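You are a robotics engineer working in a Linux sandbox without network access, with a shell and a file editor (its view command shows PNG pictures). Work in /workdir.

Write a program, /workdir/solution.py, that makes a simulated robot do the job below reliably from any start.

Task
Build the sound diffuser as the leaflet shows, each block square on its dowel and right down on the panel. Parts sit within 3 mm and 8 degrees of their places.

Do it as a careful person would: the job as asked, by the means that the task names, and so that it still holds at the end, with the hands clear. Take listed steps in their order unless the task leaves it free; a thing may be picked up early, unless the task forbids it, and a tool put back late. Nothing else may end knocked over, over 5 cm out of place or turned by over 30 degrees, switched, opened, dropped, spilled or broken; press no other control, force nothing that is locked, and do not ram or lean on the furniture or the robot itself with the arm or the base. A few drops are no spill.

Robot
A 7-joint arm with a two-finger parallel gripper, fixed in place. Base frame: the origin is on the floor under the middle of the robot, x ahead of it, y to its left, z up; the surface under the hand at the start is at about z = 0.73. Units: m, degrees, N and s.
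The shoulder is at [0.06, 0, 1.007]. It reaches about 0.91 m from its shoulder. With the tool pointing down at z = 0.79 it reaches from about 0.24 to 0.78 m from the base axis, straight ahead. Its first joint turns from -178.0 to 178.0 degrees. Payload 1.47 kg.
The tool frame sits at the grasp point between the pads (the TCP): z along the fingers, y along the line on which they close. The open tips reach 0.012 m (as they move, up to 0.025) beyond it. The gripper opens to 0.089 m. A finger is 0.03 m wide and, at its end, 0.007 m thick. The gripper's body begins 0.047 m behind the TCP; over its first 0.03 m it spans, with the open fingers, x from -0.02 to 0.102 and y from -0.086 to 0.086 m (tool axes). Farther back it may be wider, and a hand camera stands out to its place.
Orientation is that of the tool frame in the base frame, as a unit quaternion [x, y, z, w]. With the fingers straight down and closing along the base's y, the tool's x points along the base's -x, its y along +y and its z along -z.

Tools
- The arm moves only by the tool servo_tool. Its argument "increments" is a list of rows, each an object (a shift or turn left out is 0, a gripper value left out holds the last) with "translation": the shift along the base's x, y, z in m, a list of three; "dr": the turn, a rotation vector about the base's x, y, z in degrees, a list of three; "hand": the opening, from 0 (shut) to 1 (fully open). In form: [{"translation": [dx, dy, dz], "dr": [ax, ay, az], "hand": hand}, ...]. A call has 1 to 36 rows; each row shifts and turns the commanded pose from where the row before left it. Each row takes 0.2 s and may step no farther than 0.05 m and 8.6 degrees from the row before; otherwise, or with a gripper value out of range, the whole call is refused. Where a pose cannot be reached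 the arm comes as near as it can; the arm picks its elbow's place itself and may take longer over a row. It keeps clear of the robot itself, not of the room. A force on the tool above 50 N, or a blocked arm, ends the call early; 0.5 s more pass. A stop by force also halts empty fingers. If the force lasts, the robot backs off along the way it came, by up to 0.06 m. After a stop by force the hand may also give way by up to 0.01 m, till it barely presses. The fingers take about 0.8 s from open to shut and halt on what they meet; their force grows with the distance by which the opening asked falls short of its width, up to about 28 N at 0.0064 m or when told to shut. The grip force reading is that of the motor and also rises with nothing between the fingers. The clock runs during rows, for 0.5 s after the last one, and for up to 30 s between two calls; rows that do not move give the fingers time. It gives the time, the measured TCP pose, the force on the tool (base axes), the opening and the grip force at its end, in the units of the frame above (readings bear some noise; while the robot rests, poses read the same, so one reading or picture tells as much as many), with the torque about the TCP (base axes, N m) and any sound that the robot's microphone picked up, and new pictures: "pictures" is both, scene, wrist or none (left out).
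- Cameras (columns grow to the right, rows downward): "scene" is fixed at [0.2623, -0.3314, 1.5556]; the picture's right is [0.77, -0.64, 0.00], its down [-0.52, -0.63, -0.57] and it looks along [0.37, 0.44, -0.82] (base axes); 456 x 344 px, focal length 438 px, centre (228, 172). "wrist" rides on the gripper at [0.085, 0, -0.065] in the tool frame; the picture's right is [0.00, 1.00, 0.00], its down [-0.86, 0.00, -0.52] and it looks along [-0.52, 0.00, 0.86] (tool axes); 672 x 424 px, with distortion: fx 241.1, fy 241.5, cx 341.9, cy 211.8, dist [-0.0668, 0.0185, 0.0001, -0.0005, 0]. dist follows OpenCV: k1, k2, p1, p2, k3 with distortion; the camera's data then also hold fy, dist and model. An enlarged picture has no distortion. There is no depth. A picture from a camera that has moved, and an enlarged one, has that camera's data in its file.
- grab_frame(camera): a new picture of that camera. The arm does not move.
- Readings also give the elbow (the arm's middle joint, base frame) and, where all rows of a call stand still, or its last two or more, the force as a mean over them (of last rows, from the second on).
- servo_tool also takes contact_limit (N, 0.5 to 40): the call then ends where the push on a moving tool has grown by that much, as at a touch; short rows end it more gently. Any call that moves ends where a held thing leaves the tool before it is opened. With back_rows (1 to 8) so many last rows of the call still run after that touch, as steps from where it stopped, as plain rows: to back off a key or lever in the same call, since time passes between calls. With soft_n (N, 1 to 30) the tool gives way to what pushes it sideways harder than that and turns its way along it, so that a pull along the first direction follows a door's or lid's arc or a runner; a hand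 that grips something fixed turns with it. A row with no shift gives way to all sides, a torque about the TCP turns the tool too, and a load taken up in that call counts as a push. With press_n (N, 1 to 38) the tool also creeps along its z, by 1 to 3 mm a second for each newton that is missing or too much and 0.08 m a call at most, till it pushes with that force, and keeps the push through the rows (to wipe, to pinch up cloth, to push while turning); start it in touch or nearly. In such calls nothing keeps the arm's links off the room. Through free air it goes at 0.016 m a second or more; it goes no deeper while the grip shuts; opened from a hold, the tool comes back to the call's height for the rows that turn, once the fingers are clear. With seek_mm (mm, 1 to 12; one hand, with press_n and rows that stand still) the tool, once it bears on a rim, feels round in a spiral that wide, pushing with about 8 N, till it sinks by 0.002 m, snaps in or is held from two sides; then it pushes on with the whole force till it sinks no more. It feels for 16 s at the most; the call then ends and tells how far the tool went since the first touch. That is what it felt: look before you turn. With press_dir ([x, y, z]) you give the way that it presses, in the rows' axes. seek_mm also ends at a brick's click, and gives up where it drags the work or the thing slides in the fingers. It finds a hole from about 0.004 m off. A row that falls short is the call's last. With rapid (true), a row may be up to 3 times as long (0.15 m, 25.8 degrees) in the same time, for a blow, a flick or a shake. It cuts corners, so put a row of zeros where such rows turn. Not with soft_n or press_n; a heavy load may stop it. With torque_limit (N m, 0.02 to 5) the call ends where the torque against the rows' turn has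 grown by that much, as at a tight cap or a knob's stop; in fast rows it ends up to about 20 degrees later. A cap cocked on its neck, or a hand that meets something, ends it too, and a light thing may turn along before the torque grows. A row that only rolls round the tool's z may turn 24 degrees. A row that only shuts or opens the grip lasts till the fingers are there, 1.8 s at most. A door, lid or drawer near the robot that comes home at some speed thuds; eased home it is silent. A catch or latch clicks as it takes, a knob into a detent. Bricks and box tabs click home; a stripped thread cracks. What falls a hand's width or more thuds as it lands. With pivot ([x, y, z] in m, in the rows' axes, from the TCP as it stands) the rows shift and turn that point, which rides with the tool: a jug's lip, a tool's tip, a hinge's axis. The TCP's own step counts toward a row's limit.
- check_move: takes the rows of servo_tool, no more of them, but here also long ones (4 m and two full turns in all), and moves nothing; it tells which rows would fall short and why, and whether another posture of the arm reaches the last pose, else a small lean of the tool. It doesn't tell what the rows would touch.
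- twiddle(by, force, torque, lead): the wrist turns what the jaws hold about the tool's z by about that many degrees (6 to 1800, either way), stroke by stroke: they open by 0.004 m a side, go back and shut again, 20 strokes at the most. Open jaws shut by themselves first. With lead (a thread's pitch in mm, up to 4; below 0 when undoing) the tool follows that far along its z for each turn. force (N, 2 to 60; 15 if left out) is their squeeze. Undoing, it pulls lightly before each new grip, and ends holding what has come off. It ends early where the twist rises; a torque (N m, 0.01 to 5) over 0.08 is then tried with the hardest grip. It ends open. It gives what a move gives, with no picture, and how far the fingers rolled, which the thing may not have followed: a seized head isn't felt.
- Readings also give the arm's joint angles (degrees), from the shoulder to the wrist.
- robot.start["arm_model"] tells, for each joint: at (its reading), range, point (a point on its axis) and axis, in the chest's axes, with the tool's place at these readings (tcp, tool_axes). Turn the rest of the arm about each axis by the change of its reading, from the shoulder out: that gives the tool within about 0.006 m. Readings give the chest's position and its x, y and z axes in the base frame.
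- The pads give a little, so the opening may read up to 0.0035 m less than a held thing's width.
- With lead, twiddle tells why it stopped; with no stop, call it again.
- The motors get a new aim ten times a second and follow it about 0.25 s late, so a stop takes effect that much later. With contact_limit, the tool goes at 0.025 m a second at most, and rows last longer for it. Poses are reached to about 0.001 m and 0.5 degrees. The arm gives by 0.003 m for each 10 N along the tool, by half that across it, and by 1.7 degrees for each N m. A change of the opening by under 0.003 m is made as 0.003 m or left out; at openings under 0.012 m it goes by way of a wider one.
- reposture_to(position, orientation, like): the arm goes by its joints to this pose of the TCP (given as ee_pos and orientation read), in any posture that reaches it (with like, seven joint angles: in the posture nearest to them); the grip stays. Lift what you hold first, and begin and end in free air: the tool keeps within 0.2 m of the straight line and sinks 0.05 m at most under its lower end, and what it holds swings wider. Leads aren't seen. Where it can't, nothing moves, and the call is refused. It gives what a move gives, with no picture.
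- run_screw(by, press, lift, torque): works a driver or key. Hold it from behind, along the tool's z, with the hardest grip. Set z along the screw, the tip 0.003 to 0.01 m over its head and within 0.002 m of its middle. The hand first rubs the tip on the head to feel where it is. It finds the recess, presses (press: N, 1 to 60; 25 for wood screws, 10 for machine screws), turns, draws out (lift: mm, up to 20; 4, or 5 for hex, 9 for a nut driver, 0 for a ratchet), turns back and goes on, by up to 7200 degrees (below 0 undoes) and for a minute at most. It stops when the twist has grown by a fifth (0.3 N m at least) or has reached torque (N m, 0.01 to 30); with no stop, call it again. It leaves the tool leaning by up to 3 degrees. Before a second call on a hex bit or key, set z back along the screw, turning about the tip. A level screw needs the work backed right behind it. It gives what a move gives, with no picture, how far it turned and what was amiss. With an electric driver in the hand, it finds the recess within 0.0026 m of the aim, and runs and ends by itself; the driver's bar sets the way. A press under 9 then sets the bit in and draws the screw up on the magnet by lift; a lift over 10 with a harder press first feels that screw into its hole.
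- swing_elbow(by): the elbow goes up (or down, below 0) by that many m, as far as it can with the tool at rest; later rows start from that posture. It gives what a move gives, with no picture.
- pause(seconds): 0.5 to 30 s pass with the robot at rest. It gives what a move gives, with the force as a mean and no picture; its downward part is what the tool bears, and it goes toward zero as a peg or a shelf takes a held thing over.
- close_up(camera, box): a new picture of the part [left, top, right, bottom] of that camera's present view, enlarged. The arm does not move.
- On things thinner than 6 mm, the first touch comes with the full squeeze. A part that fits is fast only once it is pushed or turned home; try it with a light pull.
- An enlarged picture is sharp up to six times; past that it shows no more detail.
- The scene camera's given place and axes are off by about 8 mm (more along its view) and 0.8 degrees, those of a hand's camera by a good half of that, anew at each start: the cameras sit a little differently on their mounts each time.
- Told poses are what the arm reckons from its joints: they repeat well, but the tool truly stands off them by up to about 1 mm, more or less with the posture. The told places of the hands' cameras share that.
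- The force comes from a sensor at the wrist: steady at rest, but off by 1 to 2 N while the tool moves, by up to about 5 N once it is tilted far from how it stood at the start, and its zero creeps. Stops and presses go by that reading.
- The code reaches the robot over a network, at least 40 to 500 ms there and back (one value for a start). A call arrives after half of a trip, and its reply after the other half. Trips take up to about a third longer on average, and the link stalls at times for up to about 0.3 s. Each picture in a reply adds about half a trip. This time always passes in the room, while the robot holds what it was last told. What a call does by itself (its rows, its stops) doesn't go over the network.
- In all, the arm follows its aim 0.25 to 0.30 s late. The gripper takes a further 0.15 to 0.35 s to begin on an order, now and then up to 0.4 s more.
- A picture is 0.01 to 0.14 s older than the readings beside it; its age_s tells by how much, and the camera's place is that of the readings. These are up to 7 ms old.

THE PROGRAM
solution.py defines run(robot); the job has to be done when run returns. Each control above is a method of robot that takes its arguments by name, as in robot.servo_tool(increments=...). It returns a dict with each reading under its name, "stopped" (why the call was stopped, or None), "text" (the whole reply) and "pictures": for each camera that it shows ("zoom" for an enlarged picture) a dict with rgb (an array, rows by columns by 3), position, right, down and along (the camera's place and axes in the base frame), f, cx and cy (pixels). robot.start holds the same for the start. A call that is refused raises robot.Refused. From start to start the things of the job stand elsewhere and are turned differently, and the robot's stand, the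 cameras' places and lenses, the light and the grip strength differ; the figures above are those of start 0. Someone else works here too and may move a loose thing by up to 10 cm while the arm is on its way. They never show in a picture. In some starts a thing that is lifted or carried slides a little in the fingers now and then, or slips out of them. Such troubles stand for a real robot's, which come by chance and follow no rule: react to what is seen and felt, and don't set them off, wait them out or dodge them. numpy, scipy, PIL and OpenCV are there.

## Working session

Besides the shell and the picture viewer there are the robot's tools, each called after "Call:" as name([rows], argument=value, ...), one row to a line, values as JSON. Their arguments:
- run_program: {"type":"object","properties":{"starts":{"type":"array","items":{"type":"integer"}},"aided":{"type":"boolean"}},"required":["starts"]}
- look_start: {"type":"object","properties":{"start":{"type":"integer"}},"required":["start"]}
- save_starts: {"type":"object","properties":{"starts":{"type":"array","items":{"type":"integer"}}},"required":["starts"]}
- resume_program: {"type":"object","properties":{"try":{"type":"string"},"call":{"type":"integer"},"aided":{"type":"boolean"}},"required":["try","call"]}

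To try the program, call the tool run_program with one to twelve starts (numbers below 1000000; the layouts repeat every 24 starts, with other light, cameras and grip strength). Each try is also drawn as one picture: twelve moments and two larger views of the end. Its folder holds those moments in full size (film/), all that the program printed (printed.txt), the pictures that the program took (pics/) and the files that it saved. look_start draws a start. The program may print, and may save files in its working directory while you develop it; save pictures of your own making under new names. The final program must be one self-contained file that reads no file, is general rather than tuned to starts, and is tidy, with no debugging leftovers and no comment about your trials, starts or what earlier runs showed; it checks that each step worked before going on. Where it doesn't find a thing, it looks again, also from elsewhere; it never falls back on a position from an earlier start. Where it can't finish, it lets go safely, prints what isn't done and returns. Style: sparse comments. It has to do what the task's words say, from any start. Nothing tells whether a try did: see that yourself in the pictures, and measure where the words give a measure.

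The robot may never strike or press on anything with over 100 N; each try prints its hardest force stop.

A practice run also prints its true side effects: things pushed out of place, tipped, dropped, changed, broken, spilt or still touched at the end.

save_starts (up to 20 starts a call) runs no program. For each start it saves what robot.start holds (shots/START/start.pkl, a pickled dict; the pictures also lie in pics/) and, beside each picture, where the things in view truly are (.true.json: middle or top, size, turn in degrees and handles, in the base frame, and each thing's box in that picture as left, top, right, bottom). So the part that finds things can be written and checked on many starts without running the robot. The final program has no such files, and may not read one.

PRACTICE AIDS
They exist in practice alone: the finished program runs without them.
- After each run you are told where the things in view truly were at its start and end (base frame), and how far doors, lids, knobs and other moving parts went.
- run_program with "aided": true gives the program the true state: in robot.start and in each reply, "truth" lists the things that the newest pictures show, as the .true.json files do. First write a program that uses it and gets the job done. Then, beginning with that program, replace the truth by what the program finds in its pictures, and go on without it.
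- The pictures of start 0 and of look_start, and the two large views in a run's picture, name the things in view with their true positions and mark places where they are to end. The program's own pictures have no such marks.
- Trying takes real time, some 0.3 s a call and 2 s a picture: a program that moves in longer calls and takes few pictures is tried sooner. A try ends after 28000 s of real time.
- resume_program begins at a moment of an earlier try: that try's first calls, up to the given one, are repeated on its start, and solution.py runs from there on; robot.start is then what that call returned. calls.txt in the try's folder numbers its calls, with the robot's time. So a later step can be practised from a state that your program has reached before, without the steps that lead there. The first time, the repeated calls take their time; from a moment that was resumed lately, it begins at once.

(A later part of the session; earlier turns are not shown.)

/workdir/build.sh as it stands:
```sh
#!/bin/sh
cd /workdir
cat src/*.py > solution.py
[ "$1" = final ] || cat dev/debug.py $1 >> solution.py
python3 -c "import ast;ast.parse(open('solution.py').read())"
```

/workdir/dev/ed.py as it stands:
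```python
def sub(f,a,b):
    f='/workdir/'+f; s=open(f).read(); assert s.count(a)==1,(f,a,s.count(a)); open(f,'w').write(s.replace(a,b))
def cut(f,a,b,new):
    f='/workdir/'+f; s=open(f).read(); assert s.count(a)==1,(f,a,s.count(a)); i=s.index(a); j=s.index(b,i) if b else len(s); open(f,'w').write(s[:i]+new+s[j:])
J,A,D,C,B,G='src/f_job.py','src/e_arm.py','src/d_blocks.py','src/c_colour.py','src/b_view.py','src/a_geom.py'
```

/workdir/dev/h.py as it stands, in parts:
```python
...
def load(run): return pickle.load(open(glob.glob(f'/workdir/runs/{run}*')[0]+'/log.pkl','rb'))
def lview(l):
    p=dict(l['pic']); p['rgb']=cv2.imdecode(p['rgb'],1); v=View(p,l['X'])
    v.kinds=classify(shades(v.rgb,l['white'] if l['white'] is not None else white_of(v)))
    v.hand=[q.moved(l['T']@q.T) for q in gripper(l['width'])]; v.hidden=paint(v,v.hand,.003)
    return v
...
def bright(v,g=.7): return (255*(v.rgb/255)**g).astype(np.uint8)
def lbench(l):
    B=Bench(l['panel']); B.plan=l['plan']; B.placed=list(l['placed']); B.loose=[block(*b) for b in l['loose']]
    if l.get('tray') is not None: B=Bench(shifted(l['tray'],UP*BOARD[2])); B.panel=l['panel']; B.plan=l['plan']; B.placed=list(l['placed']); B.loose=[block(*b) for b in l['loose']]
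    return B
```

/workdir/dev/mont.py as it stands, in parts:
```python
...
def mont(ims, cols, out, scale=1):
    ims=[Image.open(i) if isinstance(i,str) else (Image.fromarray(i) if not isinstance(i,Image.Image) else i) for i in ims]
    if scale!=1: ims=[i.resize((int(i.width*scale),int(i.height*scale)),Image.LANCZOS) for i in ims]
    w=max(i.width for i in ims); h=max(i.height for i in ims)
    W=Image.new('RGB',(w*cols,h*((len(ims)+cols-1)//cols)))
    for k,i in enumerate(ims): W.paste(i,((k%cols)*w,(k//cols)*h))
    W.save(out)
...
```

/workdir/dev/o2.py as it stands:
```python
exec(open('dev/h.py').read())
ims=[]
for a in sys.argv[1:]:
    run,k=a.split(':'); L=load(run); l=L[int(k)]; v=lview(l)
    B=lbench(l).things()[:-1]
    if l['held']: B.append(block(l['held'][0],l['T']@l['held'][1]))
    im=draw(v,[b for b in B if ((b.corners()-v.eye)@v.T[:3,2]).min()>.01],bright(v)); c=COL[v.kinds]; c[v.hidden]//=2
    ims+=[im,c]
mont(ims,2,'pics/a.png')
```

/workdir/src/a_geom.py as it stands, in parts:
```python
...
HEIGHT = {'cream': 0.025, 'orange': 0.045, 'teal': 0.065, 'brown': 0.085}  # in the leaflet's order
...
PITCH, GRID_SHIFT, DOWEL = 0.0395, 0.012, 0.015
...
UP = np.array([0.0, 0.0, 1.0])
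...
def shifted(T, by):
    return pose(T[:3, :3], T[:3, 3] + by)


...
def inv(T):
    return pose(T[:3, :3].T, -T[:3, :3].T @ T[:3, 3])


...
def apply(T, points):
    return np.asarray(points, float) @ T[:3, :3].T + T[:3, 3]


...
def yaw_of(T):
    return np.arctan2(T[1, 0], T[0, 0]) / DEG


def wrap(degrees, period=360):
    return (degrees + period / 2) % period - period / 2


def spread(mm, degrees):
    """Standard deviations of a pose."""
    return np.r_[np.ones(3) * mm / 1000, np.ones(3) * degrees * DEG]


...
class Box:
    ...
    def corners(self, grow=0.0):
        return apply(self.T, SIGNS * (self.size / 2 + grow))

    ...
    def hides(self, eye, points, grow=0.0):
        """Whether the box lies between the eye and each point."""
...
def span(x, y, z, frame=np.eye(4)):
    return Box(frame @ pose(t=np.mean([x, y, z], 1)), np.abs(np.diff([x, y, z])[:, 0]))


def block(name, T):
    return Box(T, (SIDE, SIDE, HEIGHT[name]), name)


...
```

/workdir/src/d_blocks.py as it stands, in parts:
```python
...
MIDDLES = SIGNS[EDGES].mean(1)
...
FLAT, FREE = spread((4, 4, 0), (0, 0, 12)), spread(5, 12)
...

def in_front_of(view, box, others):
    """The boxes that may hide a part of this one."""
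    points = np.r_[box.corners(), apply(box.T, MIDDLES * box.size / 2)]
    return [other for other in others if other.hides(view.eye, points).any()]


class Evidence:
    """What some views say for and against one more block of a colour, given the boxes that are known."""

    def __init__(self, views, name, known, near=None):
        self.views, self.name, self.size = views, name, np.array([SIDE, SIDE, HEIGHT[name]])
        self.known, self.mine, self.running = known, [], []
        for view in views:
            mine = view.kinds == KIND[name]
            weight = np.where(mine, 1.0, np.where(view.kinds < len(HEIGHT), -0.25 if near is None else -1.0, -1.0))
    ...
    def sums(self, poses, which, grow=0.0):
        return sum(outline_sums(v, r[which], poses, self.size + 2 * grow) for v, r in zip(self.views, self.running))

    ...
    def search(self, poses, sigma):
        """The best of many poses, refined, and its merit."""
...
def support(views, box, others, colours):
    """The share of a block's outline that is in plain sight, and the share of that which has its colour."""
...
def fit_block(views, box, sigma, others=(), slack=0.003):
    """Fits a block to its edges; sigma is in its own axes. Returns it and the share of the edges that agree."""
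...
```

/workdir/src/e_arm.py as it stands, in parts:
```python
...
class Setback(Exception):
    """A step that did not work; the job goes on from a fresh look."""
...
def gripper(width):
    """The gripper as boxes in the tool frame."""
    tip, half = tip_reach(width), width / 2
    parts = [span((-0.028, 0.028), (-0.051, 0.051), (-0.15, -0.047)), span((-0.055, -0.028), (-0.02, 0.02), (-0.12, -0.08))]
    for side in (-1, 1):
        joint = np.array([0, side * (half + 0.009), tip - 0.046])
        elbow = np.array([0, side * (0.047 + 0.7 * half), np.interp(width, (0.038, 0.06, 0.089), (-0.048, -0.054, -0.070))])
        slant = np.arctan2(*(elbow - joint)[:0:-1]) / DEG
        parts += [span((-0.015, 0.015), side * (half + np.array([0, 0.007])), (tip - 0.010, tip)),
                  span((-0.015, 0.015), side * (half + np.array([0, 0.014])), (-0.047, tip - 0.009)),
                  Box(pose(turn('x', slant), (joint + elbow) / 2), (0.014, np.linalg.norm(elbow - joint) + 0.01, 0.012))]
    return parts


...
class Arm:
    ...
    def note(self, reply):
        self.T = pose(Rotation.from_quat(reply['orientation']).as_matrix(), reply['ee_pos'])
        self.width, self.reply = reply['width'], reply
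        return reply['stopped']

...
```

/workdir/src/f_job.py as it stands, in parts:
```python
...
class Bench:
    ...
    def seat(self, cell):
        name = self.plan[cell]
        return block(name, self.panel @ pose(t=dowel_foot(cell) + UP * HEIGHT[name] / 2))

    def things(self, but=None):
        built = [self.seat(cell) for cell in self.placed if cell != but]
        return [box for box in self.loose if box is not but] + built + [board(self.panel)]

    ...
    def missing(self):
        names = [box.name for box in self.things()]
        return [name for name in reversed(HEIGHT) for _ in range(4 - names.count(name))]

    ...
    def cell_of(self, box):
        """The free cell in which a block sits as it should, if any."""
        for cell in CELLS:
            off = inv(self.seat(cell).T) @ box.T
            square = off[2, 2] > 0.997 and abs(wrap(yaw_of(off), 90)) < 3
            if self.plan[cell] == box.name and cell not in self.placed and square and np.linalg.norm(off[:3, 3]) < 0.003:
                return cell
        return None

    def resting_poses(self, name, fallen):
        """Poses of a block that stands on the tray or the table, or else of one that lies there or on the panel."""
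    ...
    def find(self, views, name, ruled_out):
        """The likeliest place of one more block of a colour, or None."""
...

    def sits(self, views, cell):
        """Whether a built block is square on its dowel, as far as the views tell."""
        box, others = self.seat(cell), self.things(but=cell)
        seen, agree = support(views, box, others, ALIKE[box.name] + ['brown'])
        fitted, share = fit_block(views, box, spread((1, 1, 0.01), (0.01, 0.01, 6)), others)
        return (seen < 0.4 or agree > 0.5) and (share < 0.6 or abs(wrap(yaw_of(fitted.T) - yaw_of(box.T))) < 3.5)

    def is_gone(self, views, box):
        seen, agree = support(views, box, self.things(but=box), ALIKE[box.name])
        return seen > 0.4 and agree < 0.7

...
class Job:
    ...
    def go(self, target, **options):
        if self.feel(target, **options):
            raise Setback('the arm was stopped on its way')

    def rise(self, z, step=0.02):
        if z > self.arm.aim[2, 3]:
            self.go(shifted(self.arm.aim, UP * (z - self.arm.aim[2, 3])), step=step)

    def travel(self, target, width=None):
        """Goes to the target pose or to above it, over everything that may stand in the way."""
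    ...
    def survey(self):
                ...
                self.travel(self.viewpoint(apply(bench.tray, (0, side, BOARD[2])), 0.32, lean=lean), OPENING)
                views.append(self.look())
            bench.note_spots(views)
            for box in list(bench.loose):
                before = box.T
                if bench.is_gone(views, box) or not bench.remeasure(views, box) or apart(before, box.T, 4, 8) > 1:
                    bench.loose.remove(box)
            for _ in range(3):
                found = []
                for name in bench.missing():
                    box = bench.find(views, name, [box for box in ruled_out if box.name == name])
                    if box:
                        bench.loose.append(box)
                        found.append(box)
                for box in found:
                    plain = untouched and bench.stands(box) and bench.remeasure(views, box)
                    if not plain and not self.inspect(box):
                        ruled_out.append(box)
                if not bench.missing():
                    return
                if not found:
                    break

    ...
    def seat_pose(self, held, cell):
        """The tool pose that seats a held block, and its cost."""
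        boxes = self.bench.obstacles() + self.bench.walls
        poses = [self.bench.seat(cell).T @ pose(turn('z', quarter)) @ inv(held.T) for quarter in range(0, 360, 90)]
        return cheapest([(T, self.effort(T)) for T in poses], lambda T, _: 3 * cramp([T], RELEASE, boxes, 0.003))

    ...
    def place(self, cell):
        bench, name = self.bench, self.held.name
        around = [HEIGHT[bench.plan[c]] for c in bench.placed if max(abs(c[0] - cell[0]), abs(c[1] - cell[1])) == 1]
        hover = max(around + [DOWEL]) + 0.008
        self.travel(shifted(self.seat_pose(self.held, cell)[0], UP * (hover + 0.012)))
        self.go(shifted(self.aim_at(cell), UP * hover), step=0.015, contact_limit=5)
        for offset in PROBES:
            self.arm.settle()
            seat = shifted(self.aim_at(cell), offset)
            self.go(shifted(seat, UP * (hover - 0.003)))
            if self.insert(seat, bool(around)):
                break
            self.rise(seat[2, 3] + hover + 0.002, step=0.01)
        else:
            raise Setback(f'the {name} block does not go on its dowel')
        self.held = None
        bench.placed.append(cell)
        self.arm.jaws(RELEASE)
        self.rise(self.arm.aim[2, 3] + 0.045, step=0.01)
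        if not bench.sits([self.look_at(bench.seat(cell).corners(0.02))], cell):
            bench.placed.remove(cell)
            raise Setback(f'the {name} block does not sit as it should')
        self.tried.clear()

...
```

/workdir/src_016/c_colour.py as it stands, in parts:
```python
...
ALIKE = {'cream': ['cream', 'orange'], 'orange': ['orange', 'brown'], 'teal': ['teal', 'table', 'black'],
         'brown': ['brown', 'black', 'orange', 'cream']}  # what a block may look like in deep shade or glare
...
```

View /workdir/pics/a.png

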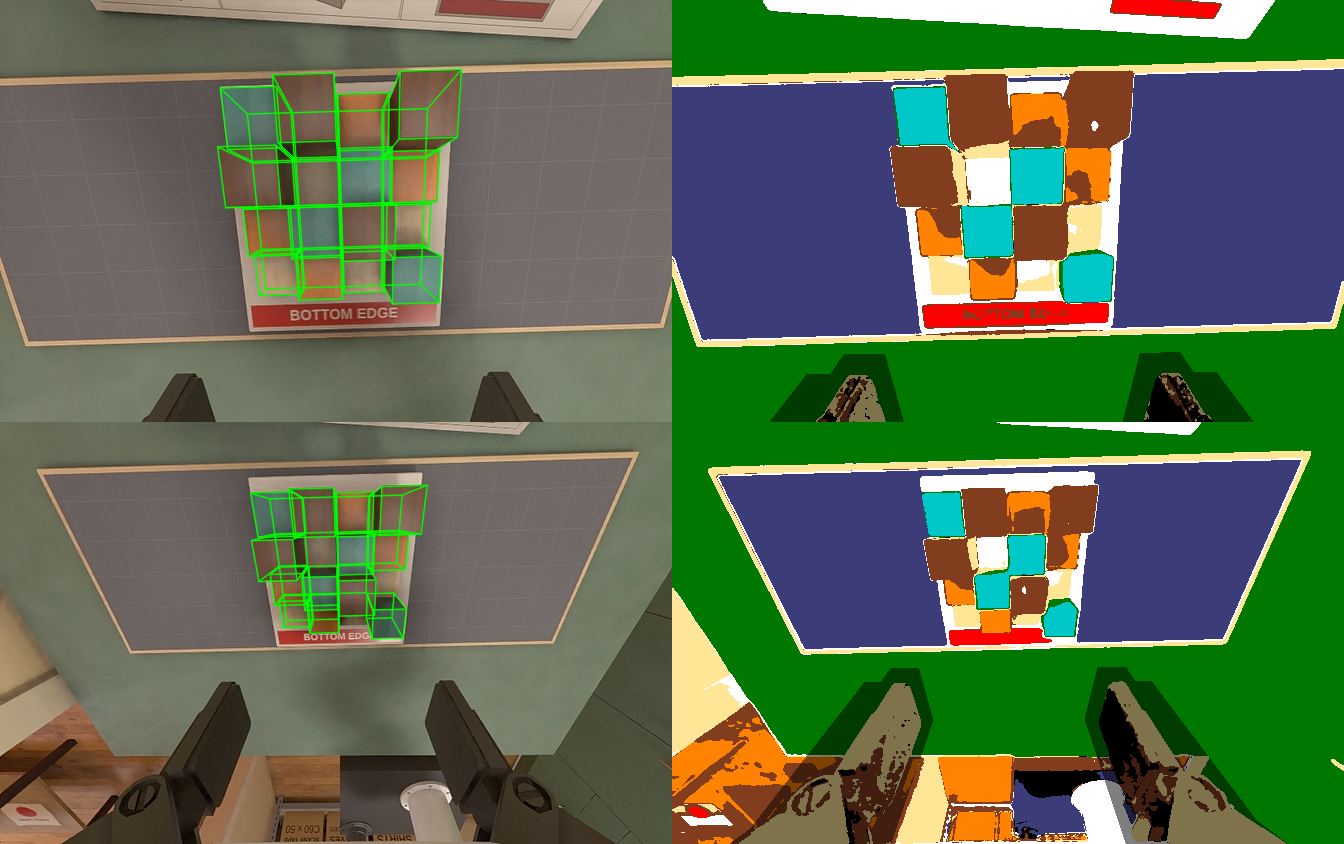

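```bash
cd /workdir; cat > /tmp/e5.py <<'E'
exec(open('/workdir/dev/ed.py').read())
cut(J,"    def sits(","    def is_gone(",'''    def heights_around(self, cell, reach):
        return [HEIGHT[self.plan[other]] for other in self.placed if 0 < np.hypot(*np.subtract(other, cell)) <= reach]

    def sits(self, views, cell):
        """Whether a built block is there and square. Neighbours keep it square, and taller ones put it in the shade."""
        box, others, beside = self.seat(cell), self.things(but=cell), self.heights_around(cell, 1)
        seen, agree = support(views, box, others, ALIKE[box.name])
        if seen > 0.4 and agree < 0.4 and max(beside, default=0) <= box.size[2]:
            return False
        fitted, share = fit_block(views, box, spread((1, 1, 0.01), (0.01, 0.01, 6)), others)
        return bool(beside) or share < 0.6 or abs(wrap(yaw_of(fitted.T) - yaw_of(box.T))) < 3

''')
sub(J,"""        around = [HEIGHT[bench.plan[c]] for c in bench.placed if max(abs(c[0] - cell[0]), abs(c[1] - cell[1])) == 1]
""","""        around = bench.heights_around(cell, 1.5)
""")
sub(J,"square = off[2, 2] > 0.997 and abs(wrap(yaw_of(off), 90)) < 3","square = off[2, 2] > 0.997 and abs(wrap(yaw_of(off), 90)) < 2.5")
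E
python3 /tmp/e5.py; cat > dev/drop.py <<'E'

# ---- dev-only: drop blocks on purpose while carrying
_RND = np.random.default_rng(); _DROPPED = collections.Counter(); _CHANCE = 0.6
_place = Job.place
def _dplace(s, cell):
    if _DROPPED[cell] == 0 and _RND.random() < _CHANCE:
        _DROPPED[cell] += 1
        around = s.bench.heights_around(cell, 1.5); hover = max(around + [DOWEL]) + 0.008
        target = shifted(s.seat_pose(s.held, cell)[0], UP * (hover + 0.012)); part = _RND.uniform(0.1, 1.15)
        if part > 1:
            s.travel(target); s.go(shifted(target, -UP * 0.012)); s.arm.robot.servo_tool(increments=[{'hand': 0.5}, {}, {}])
        else:
            s.travel(shifted(s.arm.aim, UP * 0.001)); a = s.arm.aim; s.rise(target[2, 3]); a = s.arm.aim
            d = (target - a)[:3, 3] * (1, 1, 0); n = max(1, int(np.ceil(np.linalg.norm(d) / 0.04))); k = max(0, int(part * n) - 2)
            rows = [{'translation': (d / n).tolist()} for _ in range(min(n, k + 3))] + [{}, {}]; rows[k]['hand'] = 0.5
            s.arm.note(s.arm.robot.servo_tool(increments=rows)); s.arm.aim = s.arm.T
        print('DROPPED', s.held.name, round(part, 2), s.arm.T[:3, 3]); s.held = None
        raise Setback('dropped on purpose')
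    _place(s, cell)
Job.place = _dplace
E
./build.sh dev/drop.py
```

```text
(no output)
```

Call:
run_program(starts=[4], aided=true)

```text
start 4: the program ran to its end; ended at 1002 s after 393 calls; force stops 0; side effects: none; picture: runs/019_start4/film.png
truly, at the start (base frame, m): diffuser back panel middle [0.612, 0.182, 0.757], turned -90.0 degrees; teal wood block middle [0.692, -0.058, 0.771], turned -102.0 degrees; brown wood block middle [0.692, 0.017, 0.781], turned -95.0 degrees; orange wood block middle [0.612, -0.133, 0.761], turned -88.0 degrees; brown wood block middle [0.612, 0.017, 0.781], turned -81.0 degrees; brown wood block middle [0.693, 0.347, 0.781], turned -99.0 degrees; cream wood block middle [0.532, -0.133, 0.751], turned -92.0 degrees; teal wood block middle [0.612, -0.058, 0.771], turned -85.0 degrees; orange wood block middle [0.532, 0.017, 0.761], turned -78.0 degrees; orange wood block middle [0.533, 0.347, 0.761], turned -96.0 degrees; teal wood block middle [0.693, 0.422, 0.771], turned -89.0 degrees; brown wood block middle [0.613, 0.347, 0.781], turned -82.0 degrees; cream wood block middle [0.532, -0.058, 0.751], turned -100.0 degrees; cream wood block middle [0.613, 0.497, 0.751], turned -93.0 degrees; orange wood block middle [0.533, 0.422, 0.761], turned -86.0 degrees; cream wood block middle [0.533, 0.497, 0.751], turned -79.0 degrees
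truly, at the end (base frame, m): diffuser back panel middle [0.612, 0.182, 0.757], turned -90.0 degrees; teal wood block middle [0.692, -0.058, 0.771], turned -102.0 degrees; brown wood block middle [0.692, 0.017, 0.781], turned -95.0 degrees; orange wood block middle [0.615, -0.135, 0.761], turned -88.0 degrees; brown wood block middle [0.612, 0.017, 0.781], turned -81.0 degrees; brown wood block middle [0.693, 0.347, 0.781], turned -99.0 degrees; cream wood block middle [0.565, 0.241, 0.773], turned 0.0 degrees; teal wood block middle [0.612, -0.058, 0.771], turned -86.0 degrees; orange wood block middle [0.532, 0.017, 0.761], turned -78.0 degrees; orange wood block middle [0.533, 0.347, 0.761], turned -96.0 degrees; teal wood block middle [0.693, 0.422, 0.771], turned -89.0 degrees; brown wood block middle [0.613, 0.347, 0.781], turned -82.0 degrees; cream wood block middle [0.604, 0.122, 0.773], turned -90.0 degrees; cream wood block middle [0.644, 0.202, 0.773], turned -88.0 degrees; orange wood block middle [0.533, 0.422, 0.761], turned -86.0 degrees; cream wood block middle [0.589, 0.188, 0.782], turned 70.0 degrees
1x SETBACK the fingers did not get a good hold of the cream block
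1x SETBACK dropped on purpose
2x SETBACK a block slipped out of the fingers
9x SETBACK no cream block was found
1x Not done: 13 of the 16 blocks are not on their dowels, as no cream block was found.
```

```bash
cd /workdir; cat > dev/v.sh <<'E'
#!/bin/sh
# short view of a run's log
grep -v "\] t[0-9.]* move .* w [0-9.]*  \(CL\)\?$\|jaws\|press \|panel change\|sits .* True\|INSERT True" /workdir/runs/$1*/out.txt | sed -E 's/ +/ /g; s/^ \[[0-9]+\] picture (#[0-9]+) .*/\1/; s/J \[[^]]*\]//; s/-0\. /0 /g' | cut -c1-${W:-170} | awk '/^#/{printf "%s ",$0;next}{print}'
E
chmod +x dev/v.sh; dev/v.sh 019 | head -70
```

```text
 [1] reposture [27.5, 5.6, -19.4, 103.0, 0.4, 61.9, 8.4]
#0 #1 #2 #3 #4 #5 #6 #7 #8  [22] t41.0 move [526.9 181.3 772.6] err [-0.59 -0.28 13.03 -0.04 -0.1 -0.02]  F [-0.5, -0.3, 0.7] w 0.038 stopped in row 20: the force on the tool changed by as much as 
TOUCH 761.4846880907372 vision 760.481021335508
CAL [-3.7 2.21 -2.7 0.51 -0.09 0.11] [611.89 181.16 761.47 0. 0. -0.09]
#9 SURVEY
#10 #11 #12 #13 SURVEYED loose 16 placed 0 missing [] spots 9
 grip cream [611.8 496.7 752. ] axis [ 0. 0 1.] yaw -1.5 for (1, 1) cost 3.32 cpu 0.2 yaw -2 lean 16 roll 0 w 0.05
#14  remeasure cream [611.9 496.2 752. ] axis [ 0. 0 1.] yaw -3.1 [ 0.15 -0.5 0. 0 0. -1.51] 1.0 | true off [-1.1 -0.8 1. ] tilt 0 yaw -3.0
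SETBACK the fingers did not get a good hold of the cream block
SURVEY
#15 #16 #17 #18 #19 #20 #21 #22  freely cream [666.2 494.4 752.6] axis [-0.01 0 1. ] yaw -8.0 share 0.92 [1.02 1. ]
 hole [ 0.01 0. -1. ] None
 hole [-0.01 0 1. ] 0.02758261
INSPECTED True cream [666.2 494.4 752.6] axis [ 0. 0 1.] yaw -8.0 | true off [-0.8 -0.6 1.6] tilt 0 yaw -8.0
SURVEYED loose 16 placed 0 missing [] spots 9
 grip cream [666.2 494.4 752.6] axis [ 0. 0 1.] yaw -8.0 for (1, 1) cost 4.79 cpu 0.1 yaw -8 lean 32 roll 0 w 0.06
#23  remeasure cream [665.6 494.4 752.6] axis [ 0. 0 1.] yaw -8.1 [-0.56 -0.13 0 0 0. -0.07] 1.0 | true off [-1.4 -0.6 1.6] tilt 0 yaw -8.0
#24  hold change [ 0.35 -0.34 -0.37 0.02 -0.37 0.04] ok True share 0.86 0.86 1
PLACE (1, 1)
#25  hold change [-0.11 -0.74 -0.52 0.06 -0.11 -0.04] ok True share 0.96 0.96 1
#26 #27  hold change [-0.24 0.63 -0.73 -0.01 0.27 0. ] ok True share 0.99 0.99 1
#28 #29 PLACED (1, 1) cream cpu 19.6
 grip cream [531.9 496.9 752. ] axis [ 0. 0 1.] yaw 12.0 for (2, 3) cost 1.87 cpu 0.1 yaw 12 lean 4 roll 0 w 0.06
#30  remeasure cream [532.1 496.2 752. ] axis [ 0. 0 1.] yaw 10.9 [ 0.03 -0.72 0. 0 0. -1.1 ] 0.94 | true off [-0.9 -0.8 1. ] tilt 0 yaw 11.0
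#31  hold change [ 0.4 -0.42 -0.11 0.03 0.4 0.06] ok True share 0.96 0.96 1
DROPPED cream 0.89 [0.6 0.16 0.87]
SETBACK dropped on purpose
SURVEY
#32 #33 #34 #35  find cream None None
#36 #37 #38 #39  find cream None None
SURVEYED loose 14 placed 1 missing ['cream'] spots 9
 grip cream [ 531.3 -134.3 752. ] axis [0. 0. 1.] yaw -2.2 for (2, 3) cost 1.65 cpu 0.2 yaw -2 lean 4 roll 0 w 0.06
#40  remeasure cream [ 531.6 -133.6 752. ] axis [0. 0. 1.] yaw -2.0 [ 0.26 0.68 0. 0 0. 0.12] 0.99 | true off [-0.4 -0.6 1. ] tilt 0 yaw -2.0
#41  hold change [ 0.24 -0.32 0.3 0.13 -3.64 0.12] ok True share 0.79 0.91 11
PLACE (2, 3)
 [116] t241.9 move [604.5 122.2 873.6] err [ -37. -132.9 -0.38 -0.32 -1.92 -1.15]  F [-0.1, -0.1, 0.1] w 0.0 stopped in row 4: the held thing left the tool; the commanded
SETBACK a block slipped out of the fingers
SURVEY
#42 #43 #44 #45  remeasure orange [ 614. -136.3 762. ] axis [0. 0. 1.] yaw 0.3 [ 2.77 -2.12 0 0. 0. -1.38] 0.95 | true off [-1. -1.3 1. ] tilt 0 yaw 2.0
 find cream cream [ 564.7 -126.9 759.8] axis [-0.81 0.59 0 ] yaw -36.0 | true off [-0.3 -1.9 1.8] tilt 90 yaw 21.0
 find cream None None
#46 #47 #48 #49  freely cream [ 564.4 -125.6 758.8] axis [ 0.75 -0.66 0 ] yaw -7.6 share 0.94 [1.02 0.97]
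 hole [-0.75 0.66 0. ] 0.20968561
 hole [ 0.75 -0.66 0 ] 0.06938434
INSPECTED True cream [ 564.4 -125.6 758.8] axis [ 0.75 -0.66 0 ] yaw -7.6 | true off [-0.6 -0.6 0.8] tilt 90 yaw 21.0
 find cream None None
#50 #51 #52 #53  find cream None None
SURVEYED loose 14 placed 1 missing ['cream'] spots 9
 grip cream [531.1 -59.3 752. ] axis [0. 0. 1.] yaw -10.6 for (2, 3) cost 1.83 cpu 0.3 yaw -11 lean 4 roll 0 w 0.06
#54  remeasure cream [531.6 -58.8 752. ] axis [0. 0. 1.] yaw -10.2 [ 0.61 -0.33 0. 0. 0. 0.34] 0.95 | true off [-0.4 -0.8 1. ] tilt 0 yaw -10.0
#55  hold change [-0.38 0.49 -0.43 0.46 0.02 0.01] ok True share 0.87 0.87 1
PLACE (2, 3)
#56  hold change [-0.31 0.42 0.2 0.61 -0.03 0.03] ok True share 0.99 0.99 1
#57 #58  hold change [ 0.22 -0.01 -0.36 -0.07 -0.02 0.06] ok True share 1.0 1.0 1
#59  [158] t347.3 move [603.4 122.5 796.1] err [ 0.42 -0.07 13.49 0.05 0.03 0.08]  F [-0.6, -0.3, 0.3] w 0.038 stopped in row 9: the force on the tool changed by as much as w
#60 PLACED (2, 3) cream cpu 105.2
 grip cream [ 564.5 -126. 759.3] axis [ 0.76 -0.65 0.02] yaw 26.9 for None cost 15.26 cpu 5.5 yaw -41 lean 0 roll 0 w 0.06
#61  remeasure cream [ 564.5 -125.8 759.1] axis [ 0.75 -0.66 -0.01] yaw 3.5 [ 0.24 0.24 -0.1 0.68 1.5 0.93] 0.83 | true off [-0.5 -0.8 1.1] tilt 90 yaw -42.0
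#62  hold change [ 0.45 -0.26 -0.28 0 -0.5 0. ] ok True share 0.61 0.66 85
ASIDE cream
#63  hold change [-0.06 0.67 -0.07 0.02 0.67 -0.07] ok True share 0.91 0.91 1
#64  hold change [-0.05 -0.84 0.77 -0.02 0.03 0 ] ok True share 0.97 0.97 1
#65  hold change [-0.12 0.47 -1.05 0.02 0.35 -0.06] ok True share 0.89 0.89 1
 [179] t407.2 move [406.2 26.9 759. ] err [-0.22 2.18 15.43 -0.11 -0.08 0.32]  F [0.2, 0.0, 0.4] w 0.038 stopped in row 13: the force on the tool changed by as much as wa
#66 #67 #68 #69  freely cream [405.8 33.1 749.6] axis [-0.01 1. 0 ] yaw 26.3 share 0.99 [1.02 1. ]
 hole [ 0.01 -1. 0. ] 0.42734033
 hole [-0.01 1. 0 ] 0.032534007
INSPECTED True cream [405.8 33.1 749.6] axis [-0.01 1. 0 ] yaw 26.3 | true off [-0.2 0.1 0.6] tilt 90 yaw 0.0
 grip cream [405.8 33.1 749.6] axis [-0.01 1. 0 ] yaw 26.3 for None cost 6.26 cpu 18.4 yaw 90 lean -30 roll 0 w 0.06
#70  remeasure cream [405.4 33.1 749.4] axis [-0.01 1. -0.02] yaw 13.6 [ 0.21 0.45 0.04 -0.39 1.09 -0.43] 1.0 | true off [-0.6 0.1 0.4] tilt 90 yaw 0.0
```

```bash
cd /workdir; dev/v.sh 019 | sed -n 71,110p; python3 dev/o2.py 019:32 019:34; cp pics/a.png pics/b.png; cat > dev/o3.py <<'E'
exec(open('dev/h.py').read())
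L=load(sys.argv[1]); k=float(sys.argv[2])
mont([cv2.resize(bright(lview(L[int(i)])),None,fx=k,fy=k,interpolation=cv2.INTER_AREA) for i in sys.argv[3:]],4 if k<.6 else 2,'pics/a.png')
E
python3 dev/o3.py 019 0.5 46 47 48 49 66 67 68 69
```

```text
#71  hold change [ 0.05 0.51 -1.26 -0.02 -0.3 0.02] ok True share 0.96 0.96 1
ASIDE cream
#72  hold change [-0.52 -0.89 -0.01 0. 0.25 0.04] ok True share 1.0 1.0 1
 [202] t474.9 move [397.4 116.4 746.2] err [ 0.21 -0.92 12.91 0.17 -0.05 0.01]  F [-0.5, -0.5, -0.7] w 0.038 stopped in row 13: the force on the tool changed by as much a
 [206] reposture [28.0, 5.7, -20.0, 102.9, 0.7, 61.9, 8.3]
#73 #74 #75 #76  freely cream [407.2 105.1 743.1] axis [0. 0.01 1. ] yaw -44.8 share 0.95 [1.02 1. ]
 hole [0 -0.01 -1. ] None
 hole [0. 0.01 1. ] 0.022801783
INSPECTED True cream [407.2 105.1 743.1] axis [0. 0. 1.] yaw -44.8 | true off [0.2 0.1 1.1] tilt 0 yaw -45.0
 grip cream [407.2 105.1 743.1] axis [0. 0. 1.] yaw -44.8 for (3, 0) cost 2.59 cpu 0.4 yaw -45 lean 4 roll 0 w 0.06
#77  remeasure cream [407.2 104.8 743.1] axis [0 0. 1.] yaw -44.7 [-0.23 -0.24 0. 0 0 0.11] 0.97 | true off [ 0.2 -0.2 1.1] tilt 0 yaw -45.0
#78  hold change [-0.92 0.2 0.33 -0.08 -0.03 0.01] ok True share 0.79 0.79 85
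PLACE (3, 0)
#79  hold change [ 0.45 0.4 -0.27 0.31 0.02 0.01] ok True share 0.94 0.94 1
#80 #81  hold change [ 0.11 0.42 -0.14 0.19 0 0.01] ok True share 0.96 0.96 1
#82  [232] t528.1 move [564.3 240.8 795.4] err [ 0.16 0.23 13.76 -0.22 0.17 -0.12]  F [-0.8, -0.2, 0.3] w 0.038 stopped in row 9: the force on the tool changed by as much as 
#83 PLACED (3, 0) cream cpu 144.2
SETBACK no cream block was found
SURVEY
#84 #85 #86 #87  find cream cream [604.1 181.5 780.6] axis [-0.43 0.9 0. ] yaw 27.3 | true off [-0.9 -0.5 0.6] tilt 90 yaw 26.0
#88 #89 #90 #91  freely cream [604.2 181.1 780.7] axis [-0.43 0.9 0 ] yaw -34.9 share 0.71 [1.02 1. ]
 hole [ 0.43 -0.9 0. ] 0.72909355
 hole [-0.43 0.9 0 ] 0.05439039
INSPECTED True cream [604.2 181.1 780.7] axis [-0.43 0.9 0 ] yaw -34.9 | true off [-0.8 -0.9 0.7] tilt 90 yaw 26.0
SURVEYED loose 13 placed 3 missing [] spots 9
 grip cream [604.2 181.1 780.7] axis [-0.43 0.9 0 ] yaw -34.9 for None cost 13.37 cpu 3.8 yaw 25 lean 0 roll 0 w 0.047
#92  remeasure cream [604.7 181.2 780.6] axis [-0.42 0.91 0 ] yaw -29.3 [ 0.11 -0.47 -0.15 0.32 0.18 0.39] 0.96 | true off [-0.3 -0.8 0.6] tilt 90 yaw 26.0
#93  hold change [-0.47 -0.7 0.12 0.01 0.01 -0.13] ok True share 0.8 0.98 58
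ASIDE cream
 [261] t588.1 move [604.8 181.3 877.7] err [-0.1 -0.34 -1. -0.04 0.12 0.09]  F [-0.3, -0.2, -0.2] w 0.0 stopped in row 5: the held thing left the tool; the commanded pose
SETBACK a block slipped out of the fingers
SURVEY
#94 #95 #96 #97  find cream None None
#98 #99 #100 #101  find cream None None
SURVEYED loose 12 placed 3 missing ['cream'] spots 9
SETBACK no cream block was found
SURVEY
#102 #103 #104 #105  find cream None None
#106 #107 #108 #109  find cream None None
SURVEYED loose 12 placed 3 missing ['cream'] spots 9
```

View /workdir/pics/b.png

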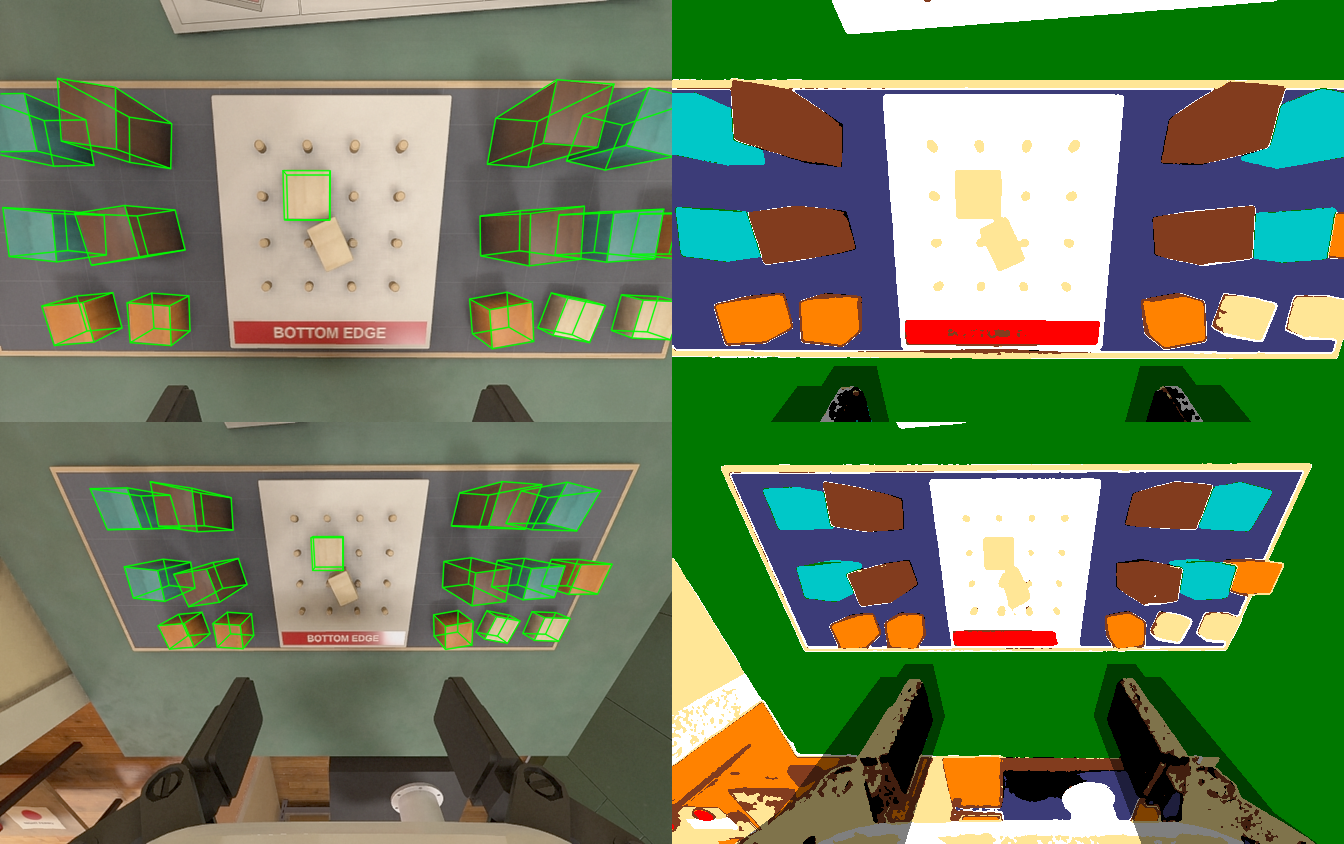

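View /workdir/pics/a.png

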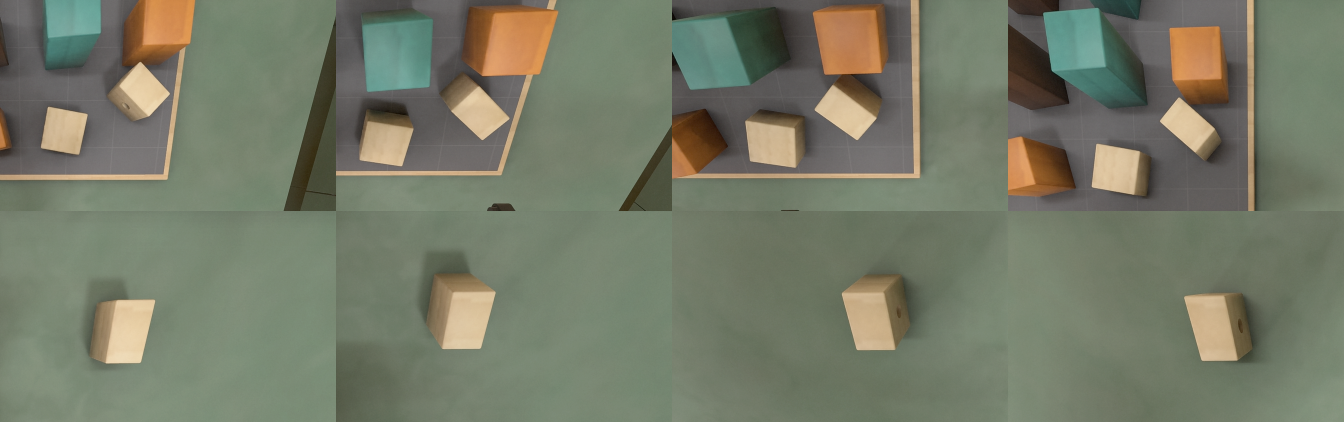

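```bash
cd /workdir; cat > dev/s3.py <<'E'
exec(open('dev/h.py').read())
L=load(sys.argv[1]); name=sys.argv[2]; k=[int(i) for i in sys.argv[3:]]
views=[lview(L[i]) for i in k]; B=lbench(L[k[-1]])
print([(t['centre'],t['tilt']) for t in L[k[0]]['truth'] if name in t['name']])
ev=Evidence(views,name,B.things())
for fallen in (0,1):
    t=time.time(); P=B.resting_poses(name,fallen); T,m=ev.search(P,FREE if fallen else FLAT)
    if T is not None: print(fallen,len(P),T[:3,3]*1e3,T[:3,2],m,support(views,block(name,T),B.things(),[name]),[ev.sums(T[None],w) for w in range(3)],time.time()-t)
E
python3 dev/s3.py 019 cream 32 33 34 35;  python3 dev/s3.py 019 cream 94 95 96 97
```

```text
[([0.532, -0.133, 0.751], 0), ([0.532, -0.058, 0.751], 0), ([0.644, 0.202, 0.773], 0), ([0.605, 0.182, 0.78], 90)]
0 22304 [ 609.53 -148.97  751.97] [0. 0. 1.] 0.11648147407915257 (np.float64(0.12927958677860193), np.float64(0.8947368421052632)) [array([100.42]), array([190.21]), array([283.])] 0.5527236461639404
1 127552 [604.34 181.22 780.4 ] [-0.44  0.9  -0.02] 0.7994257372697825 (0, np.float64(0.0)) [array([4155.18]), array([4373.11]), array([4593.91])] 5.731756687164307
[([0.565, 0.241, 0.773], 0), ([0.604, 0.122, 0.773], 0), ([0.644, 0.202, 0.773], 0), ([0.589, 0.188, 0.782], 149)]
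0 22304 [718.03 429.85 751.97] [0. 0. 1.] -0.5760434073368659 (np.float64(0.5746708575071917), np.float64(0.3033457249070632)) [array([-908.16]), array([1077.3]), array([3088.92])] 0.5474462509155273
1 127552 [587.9  187.83 779.91] [0.35 0.37 0.86] 0.7725886363925808 (0, np.float64(0.0)) [array([5055.81]), array([5299.16]), array([5573.97])] 6.083560466766357
```

```bash
cd /workdir; cat > /tmp/e6.py <<'E'
exec(open('/workdir/dev/ed.py').read())
cut(D,"def in_front_of(","class Evidence",'''def in_front_of(view, box, others):
    """The boxes that may hide a part of this one. What it rests on doesn't count, even where the two overlap a little."""
    points = np.r_[box.corners(), apply(box.T, MIDDLES * box.size / 2)]

    def behind(other):
        local = apply(inv(other.T), np.r_[box.corners(0.0), [view.eye]])
        beyond = np.c_[local, -local] - np.tile(other.size / 2, 2)
        face = beyond[:-1].min(0).argmax()
        return beyond[:-1, face].min() > -0.01 and beyond[-1, face] > 0

    return [other for other in others if other.hides(view.eye, points).any() and not behind(other)]


''')
sub(D,"box.corners(0.0), [view.eye]","box.corners(), [view.eye]")
sub(A,"""    parts = [span((-0.028, 0.028), (-0.051, 0.051), (-0.15, -0.047)), span((-0.055, -0.028), (-0.02, 0.02), (-0.12, -0.08))]
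""","""    parts = [span((-0.028, 0.028), (-0.051, 0.051), z) for z in ((-0.08, -0.047), (-0.15, -0.08))]
    parts.append(span((-0.055, -0.028), (-0.02, 0.02), (-0.12, -0.08)))
""")
sub(J,"                for name in bench.missing():\n                    box = bench.find(views, name, [box for box in ruled_out if box.name == name])\n                    if box:\n                        bench.loose.append(box)\n                        found.append(box)\n","                found = bench.find_missing(views, ruled_out)\n")
sub(J,"                found = []\n","")
sub(J,"    def heights_around(",'''    def find_missing(self, views, ruled_out):
        """Adds the blocks that the views show besides the known ones, and returns them."""
        known = len(self.loose)
        for name in reversed(HEIGHT):
            while name in self.missing():
                box = self.find(views, name, [box for box in ruled_out if box.name == name])
                if not box:
                    break
                self.loose.append(box)
        return self.loose[known:]

    def heights_around(''')
E
python3 /tmp/e6.py; python3 dev/s3.py 019 cream 32 33 34 35;  python3 dev/s3.py 019 cream 94 95 96 97; python3 dev/o2.py 019:95 019:62; grep -B8 -A3 "good hold" runs/019*/out.txt | head -14 | cut -c1-200
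```

```text
[([0.532, -0.133, 0.751], 0), ([0.532, -0.058, 0.751], 0), ([0.644, 0.202, 0.773], 0), ([0.605, 0.182, 0.78], 90)]
0 22304 [ 609.53 -148.97  751.97] [0. 0. 1.] 0.11648147407915257 (np.float64(0.12927958677860193), np.float64(0.8947368421052632)) [array([100.42]), array([190.21]), array([283.])] 0.4010157585144043
1 127552 [604.34 181.22 780.4 ] [-0.44  0.9  -0.02] 0.7994257372697825 (np.float64(1.0584184594300952), np.float64(0.9816765918460834)) [array([4155.18]), array([4373.11]), array([4593.91])] 4.6560022830963135
[([0.565, 0.241, 0.773], 0), ([0.604, 0.122, 0.773], 0), ([0.644, 0.202, 0.773], 0), ([0.589, 0.188, 0.782], 149)]
0 22304 [718.03 429.85 751.97] [0. 0. 1.] -0.5760434073368659 (np.float64(0.5746708575071917), np.float64(0.3033457249070632)) [array([-908.16]), array([1077.3]), array([3088.92])] 0.5171759128570557
1 127552 [587.9  187.83 779.91] [0.35 0.37 0.86] 0.7725886363925808 (np.float64(1.0679357718766842), np.float64(0.9742873113471213)) [array([5055.81]), array([5299.16]), array([5573.97])] 6.025864839553833
  [34] t68.2 move [607.5 496.8 864.5] err [ 0.6   0.31 -0.37  0.01  0.02 -0.19] J [51, 55, -10, 55, -4, 59, 49] F [-0.3, -0.3, -0.1] w 0.0496  
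  [35] picture #14 pick
    remeasure cream [611.9 496.2 752. ] axis [ 0. -0.  1.] yaw -3.1 [ 0.15 -0.5   0.   -0.    0.   -1.51] 1.0 | true off [-1.1 -0.8  1. ] tilt 0 yaw -3.0
  [36] t70.0 move [607.6 496.4 860.3] err [ 0.47  0.2  -0.67 -0.02  0.02 -0.08] J [51, 56, -11, 55, -4, 59, 50] F [0.0, -0.3, -0.3] w 0.0496  
  [37] t73.3 move [607.6 496.4 805.3] err [ 0.27  0.   -0.08 -0.02  0.02 -0.08] J [51, 59, -11, 58, -4, 53, 51] F [-0.2, -0.3, 0.0] w 0.0496  CL
  [38] t75.6 move [607.6 496.4 775.3] err [ 0.27 -0.1   0.22 -0.02  0.02 -0.08] J [51, 62, -10, 58, -4, 50, 52] F [-0.4, -0.2, 0.2] w 0.0496  CL
  [39] jaws 0 0.0 21.0 [-0.6, 0.1, 0.1]
  [40] jaws 0.05 0.0499 0.0 [-0.5, -0.1, 0.1]
SETBACK the fingers did not get a good hold of the cream block
  [41] t82.2 move [607.6 496.4 930. ] err [ 0.27 -0.3  -0.1  -0.02  0.02 -0.08] J [50, 54, -10, 46, -4, 69, 49] F [-0.2, 0.0, -0.4] w 0.0499  
SURVEY
  [42] t85.2 move [556.9 180.9 995.1] err [ 0.67 -0.36 -0.99  0.11  0.3   0.01] J [41, 1, -19, 116, -7, 50, 25] F [-0.4, 0.0, -0.4] w 0.0887  
```

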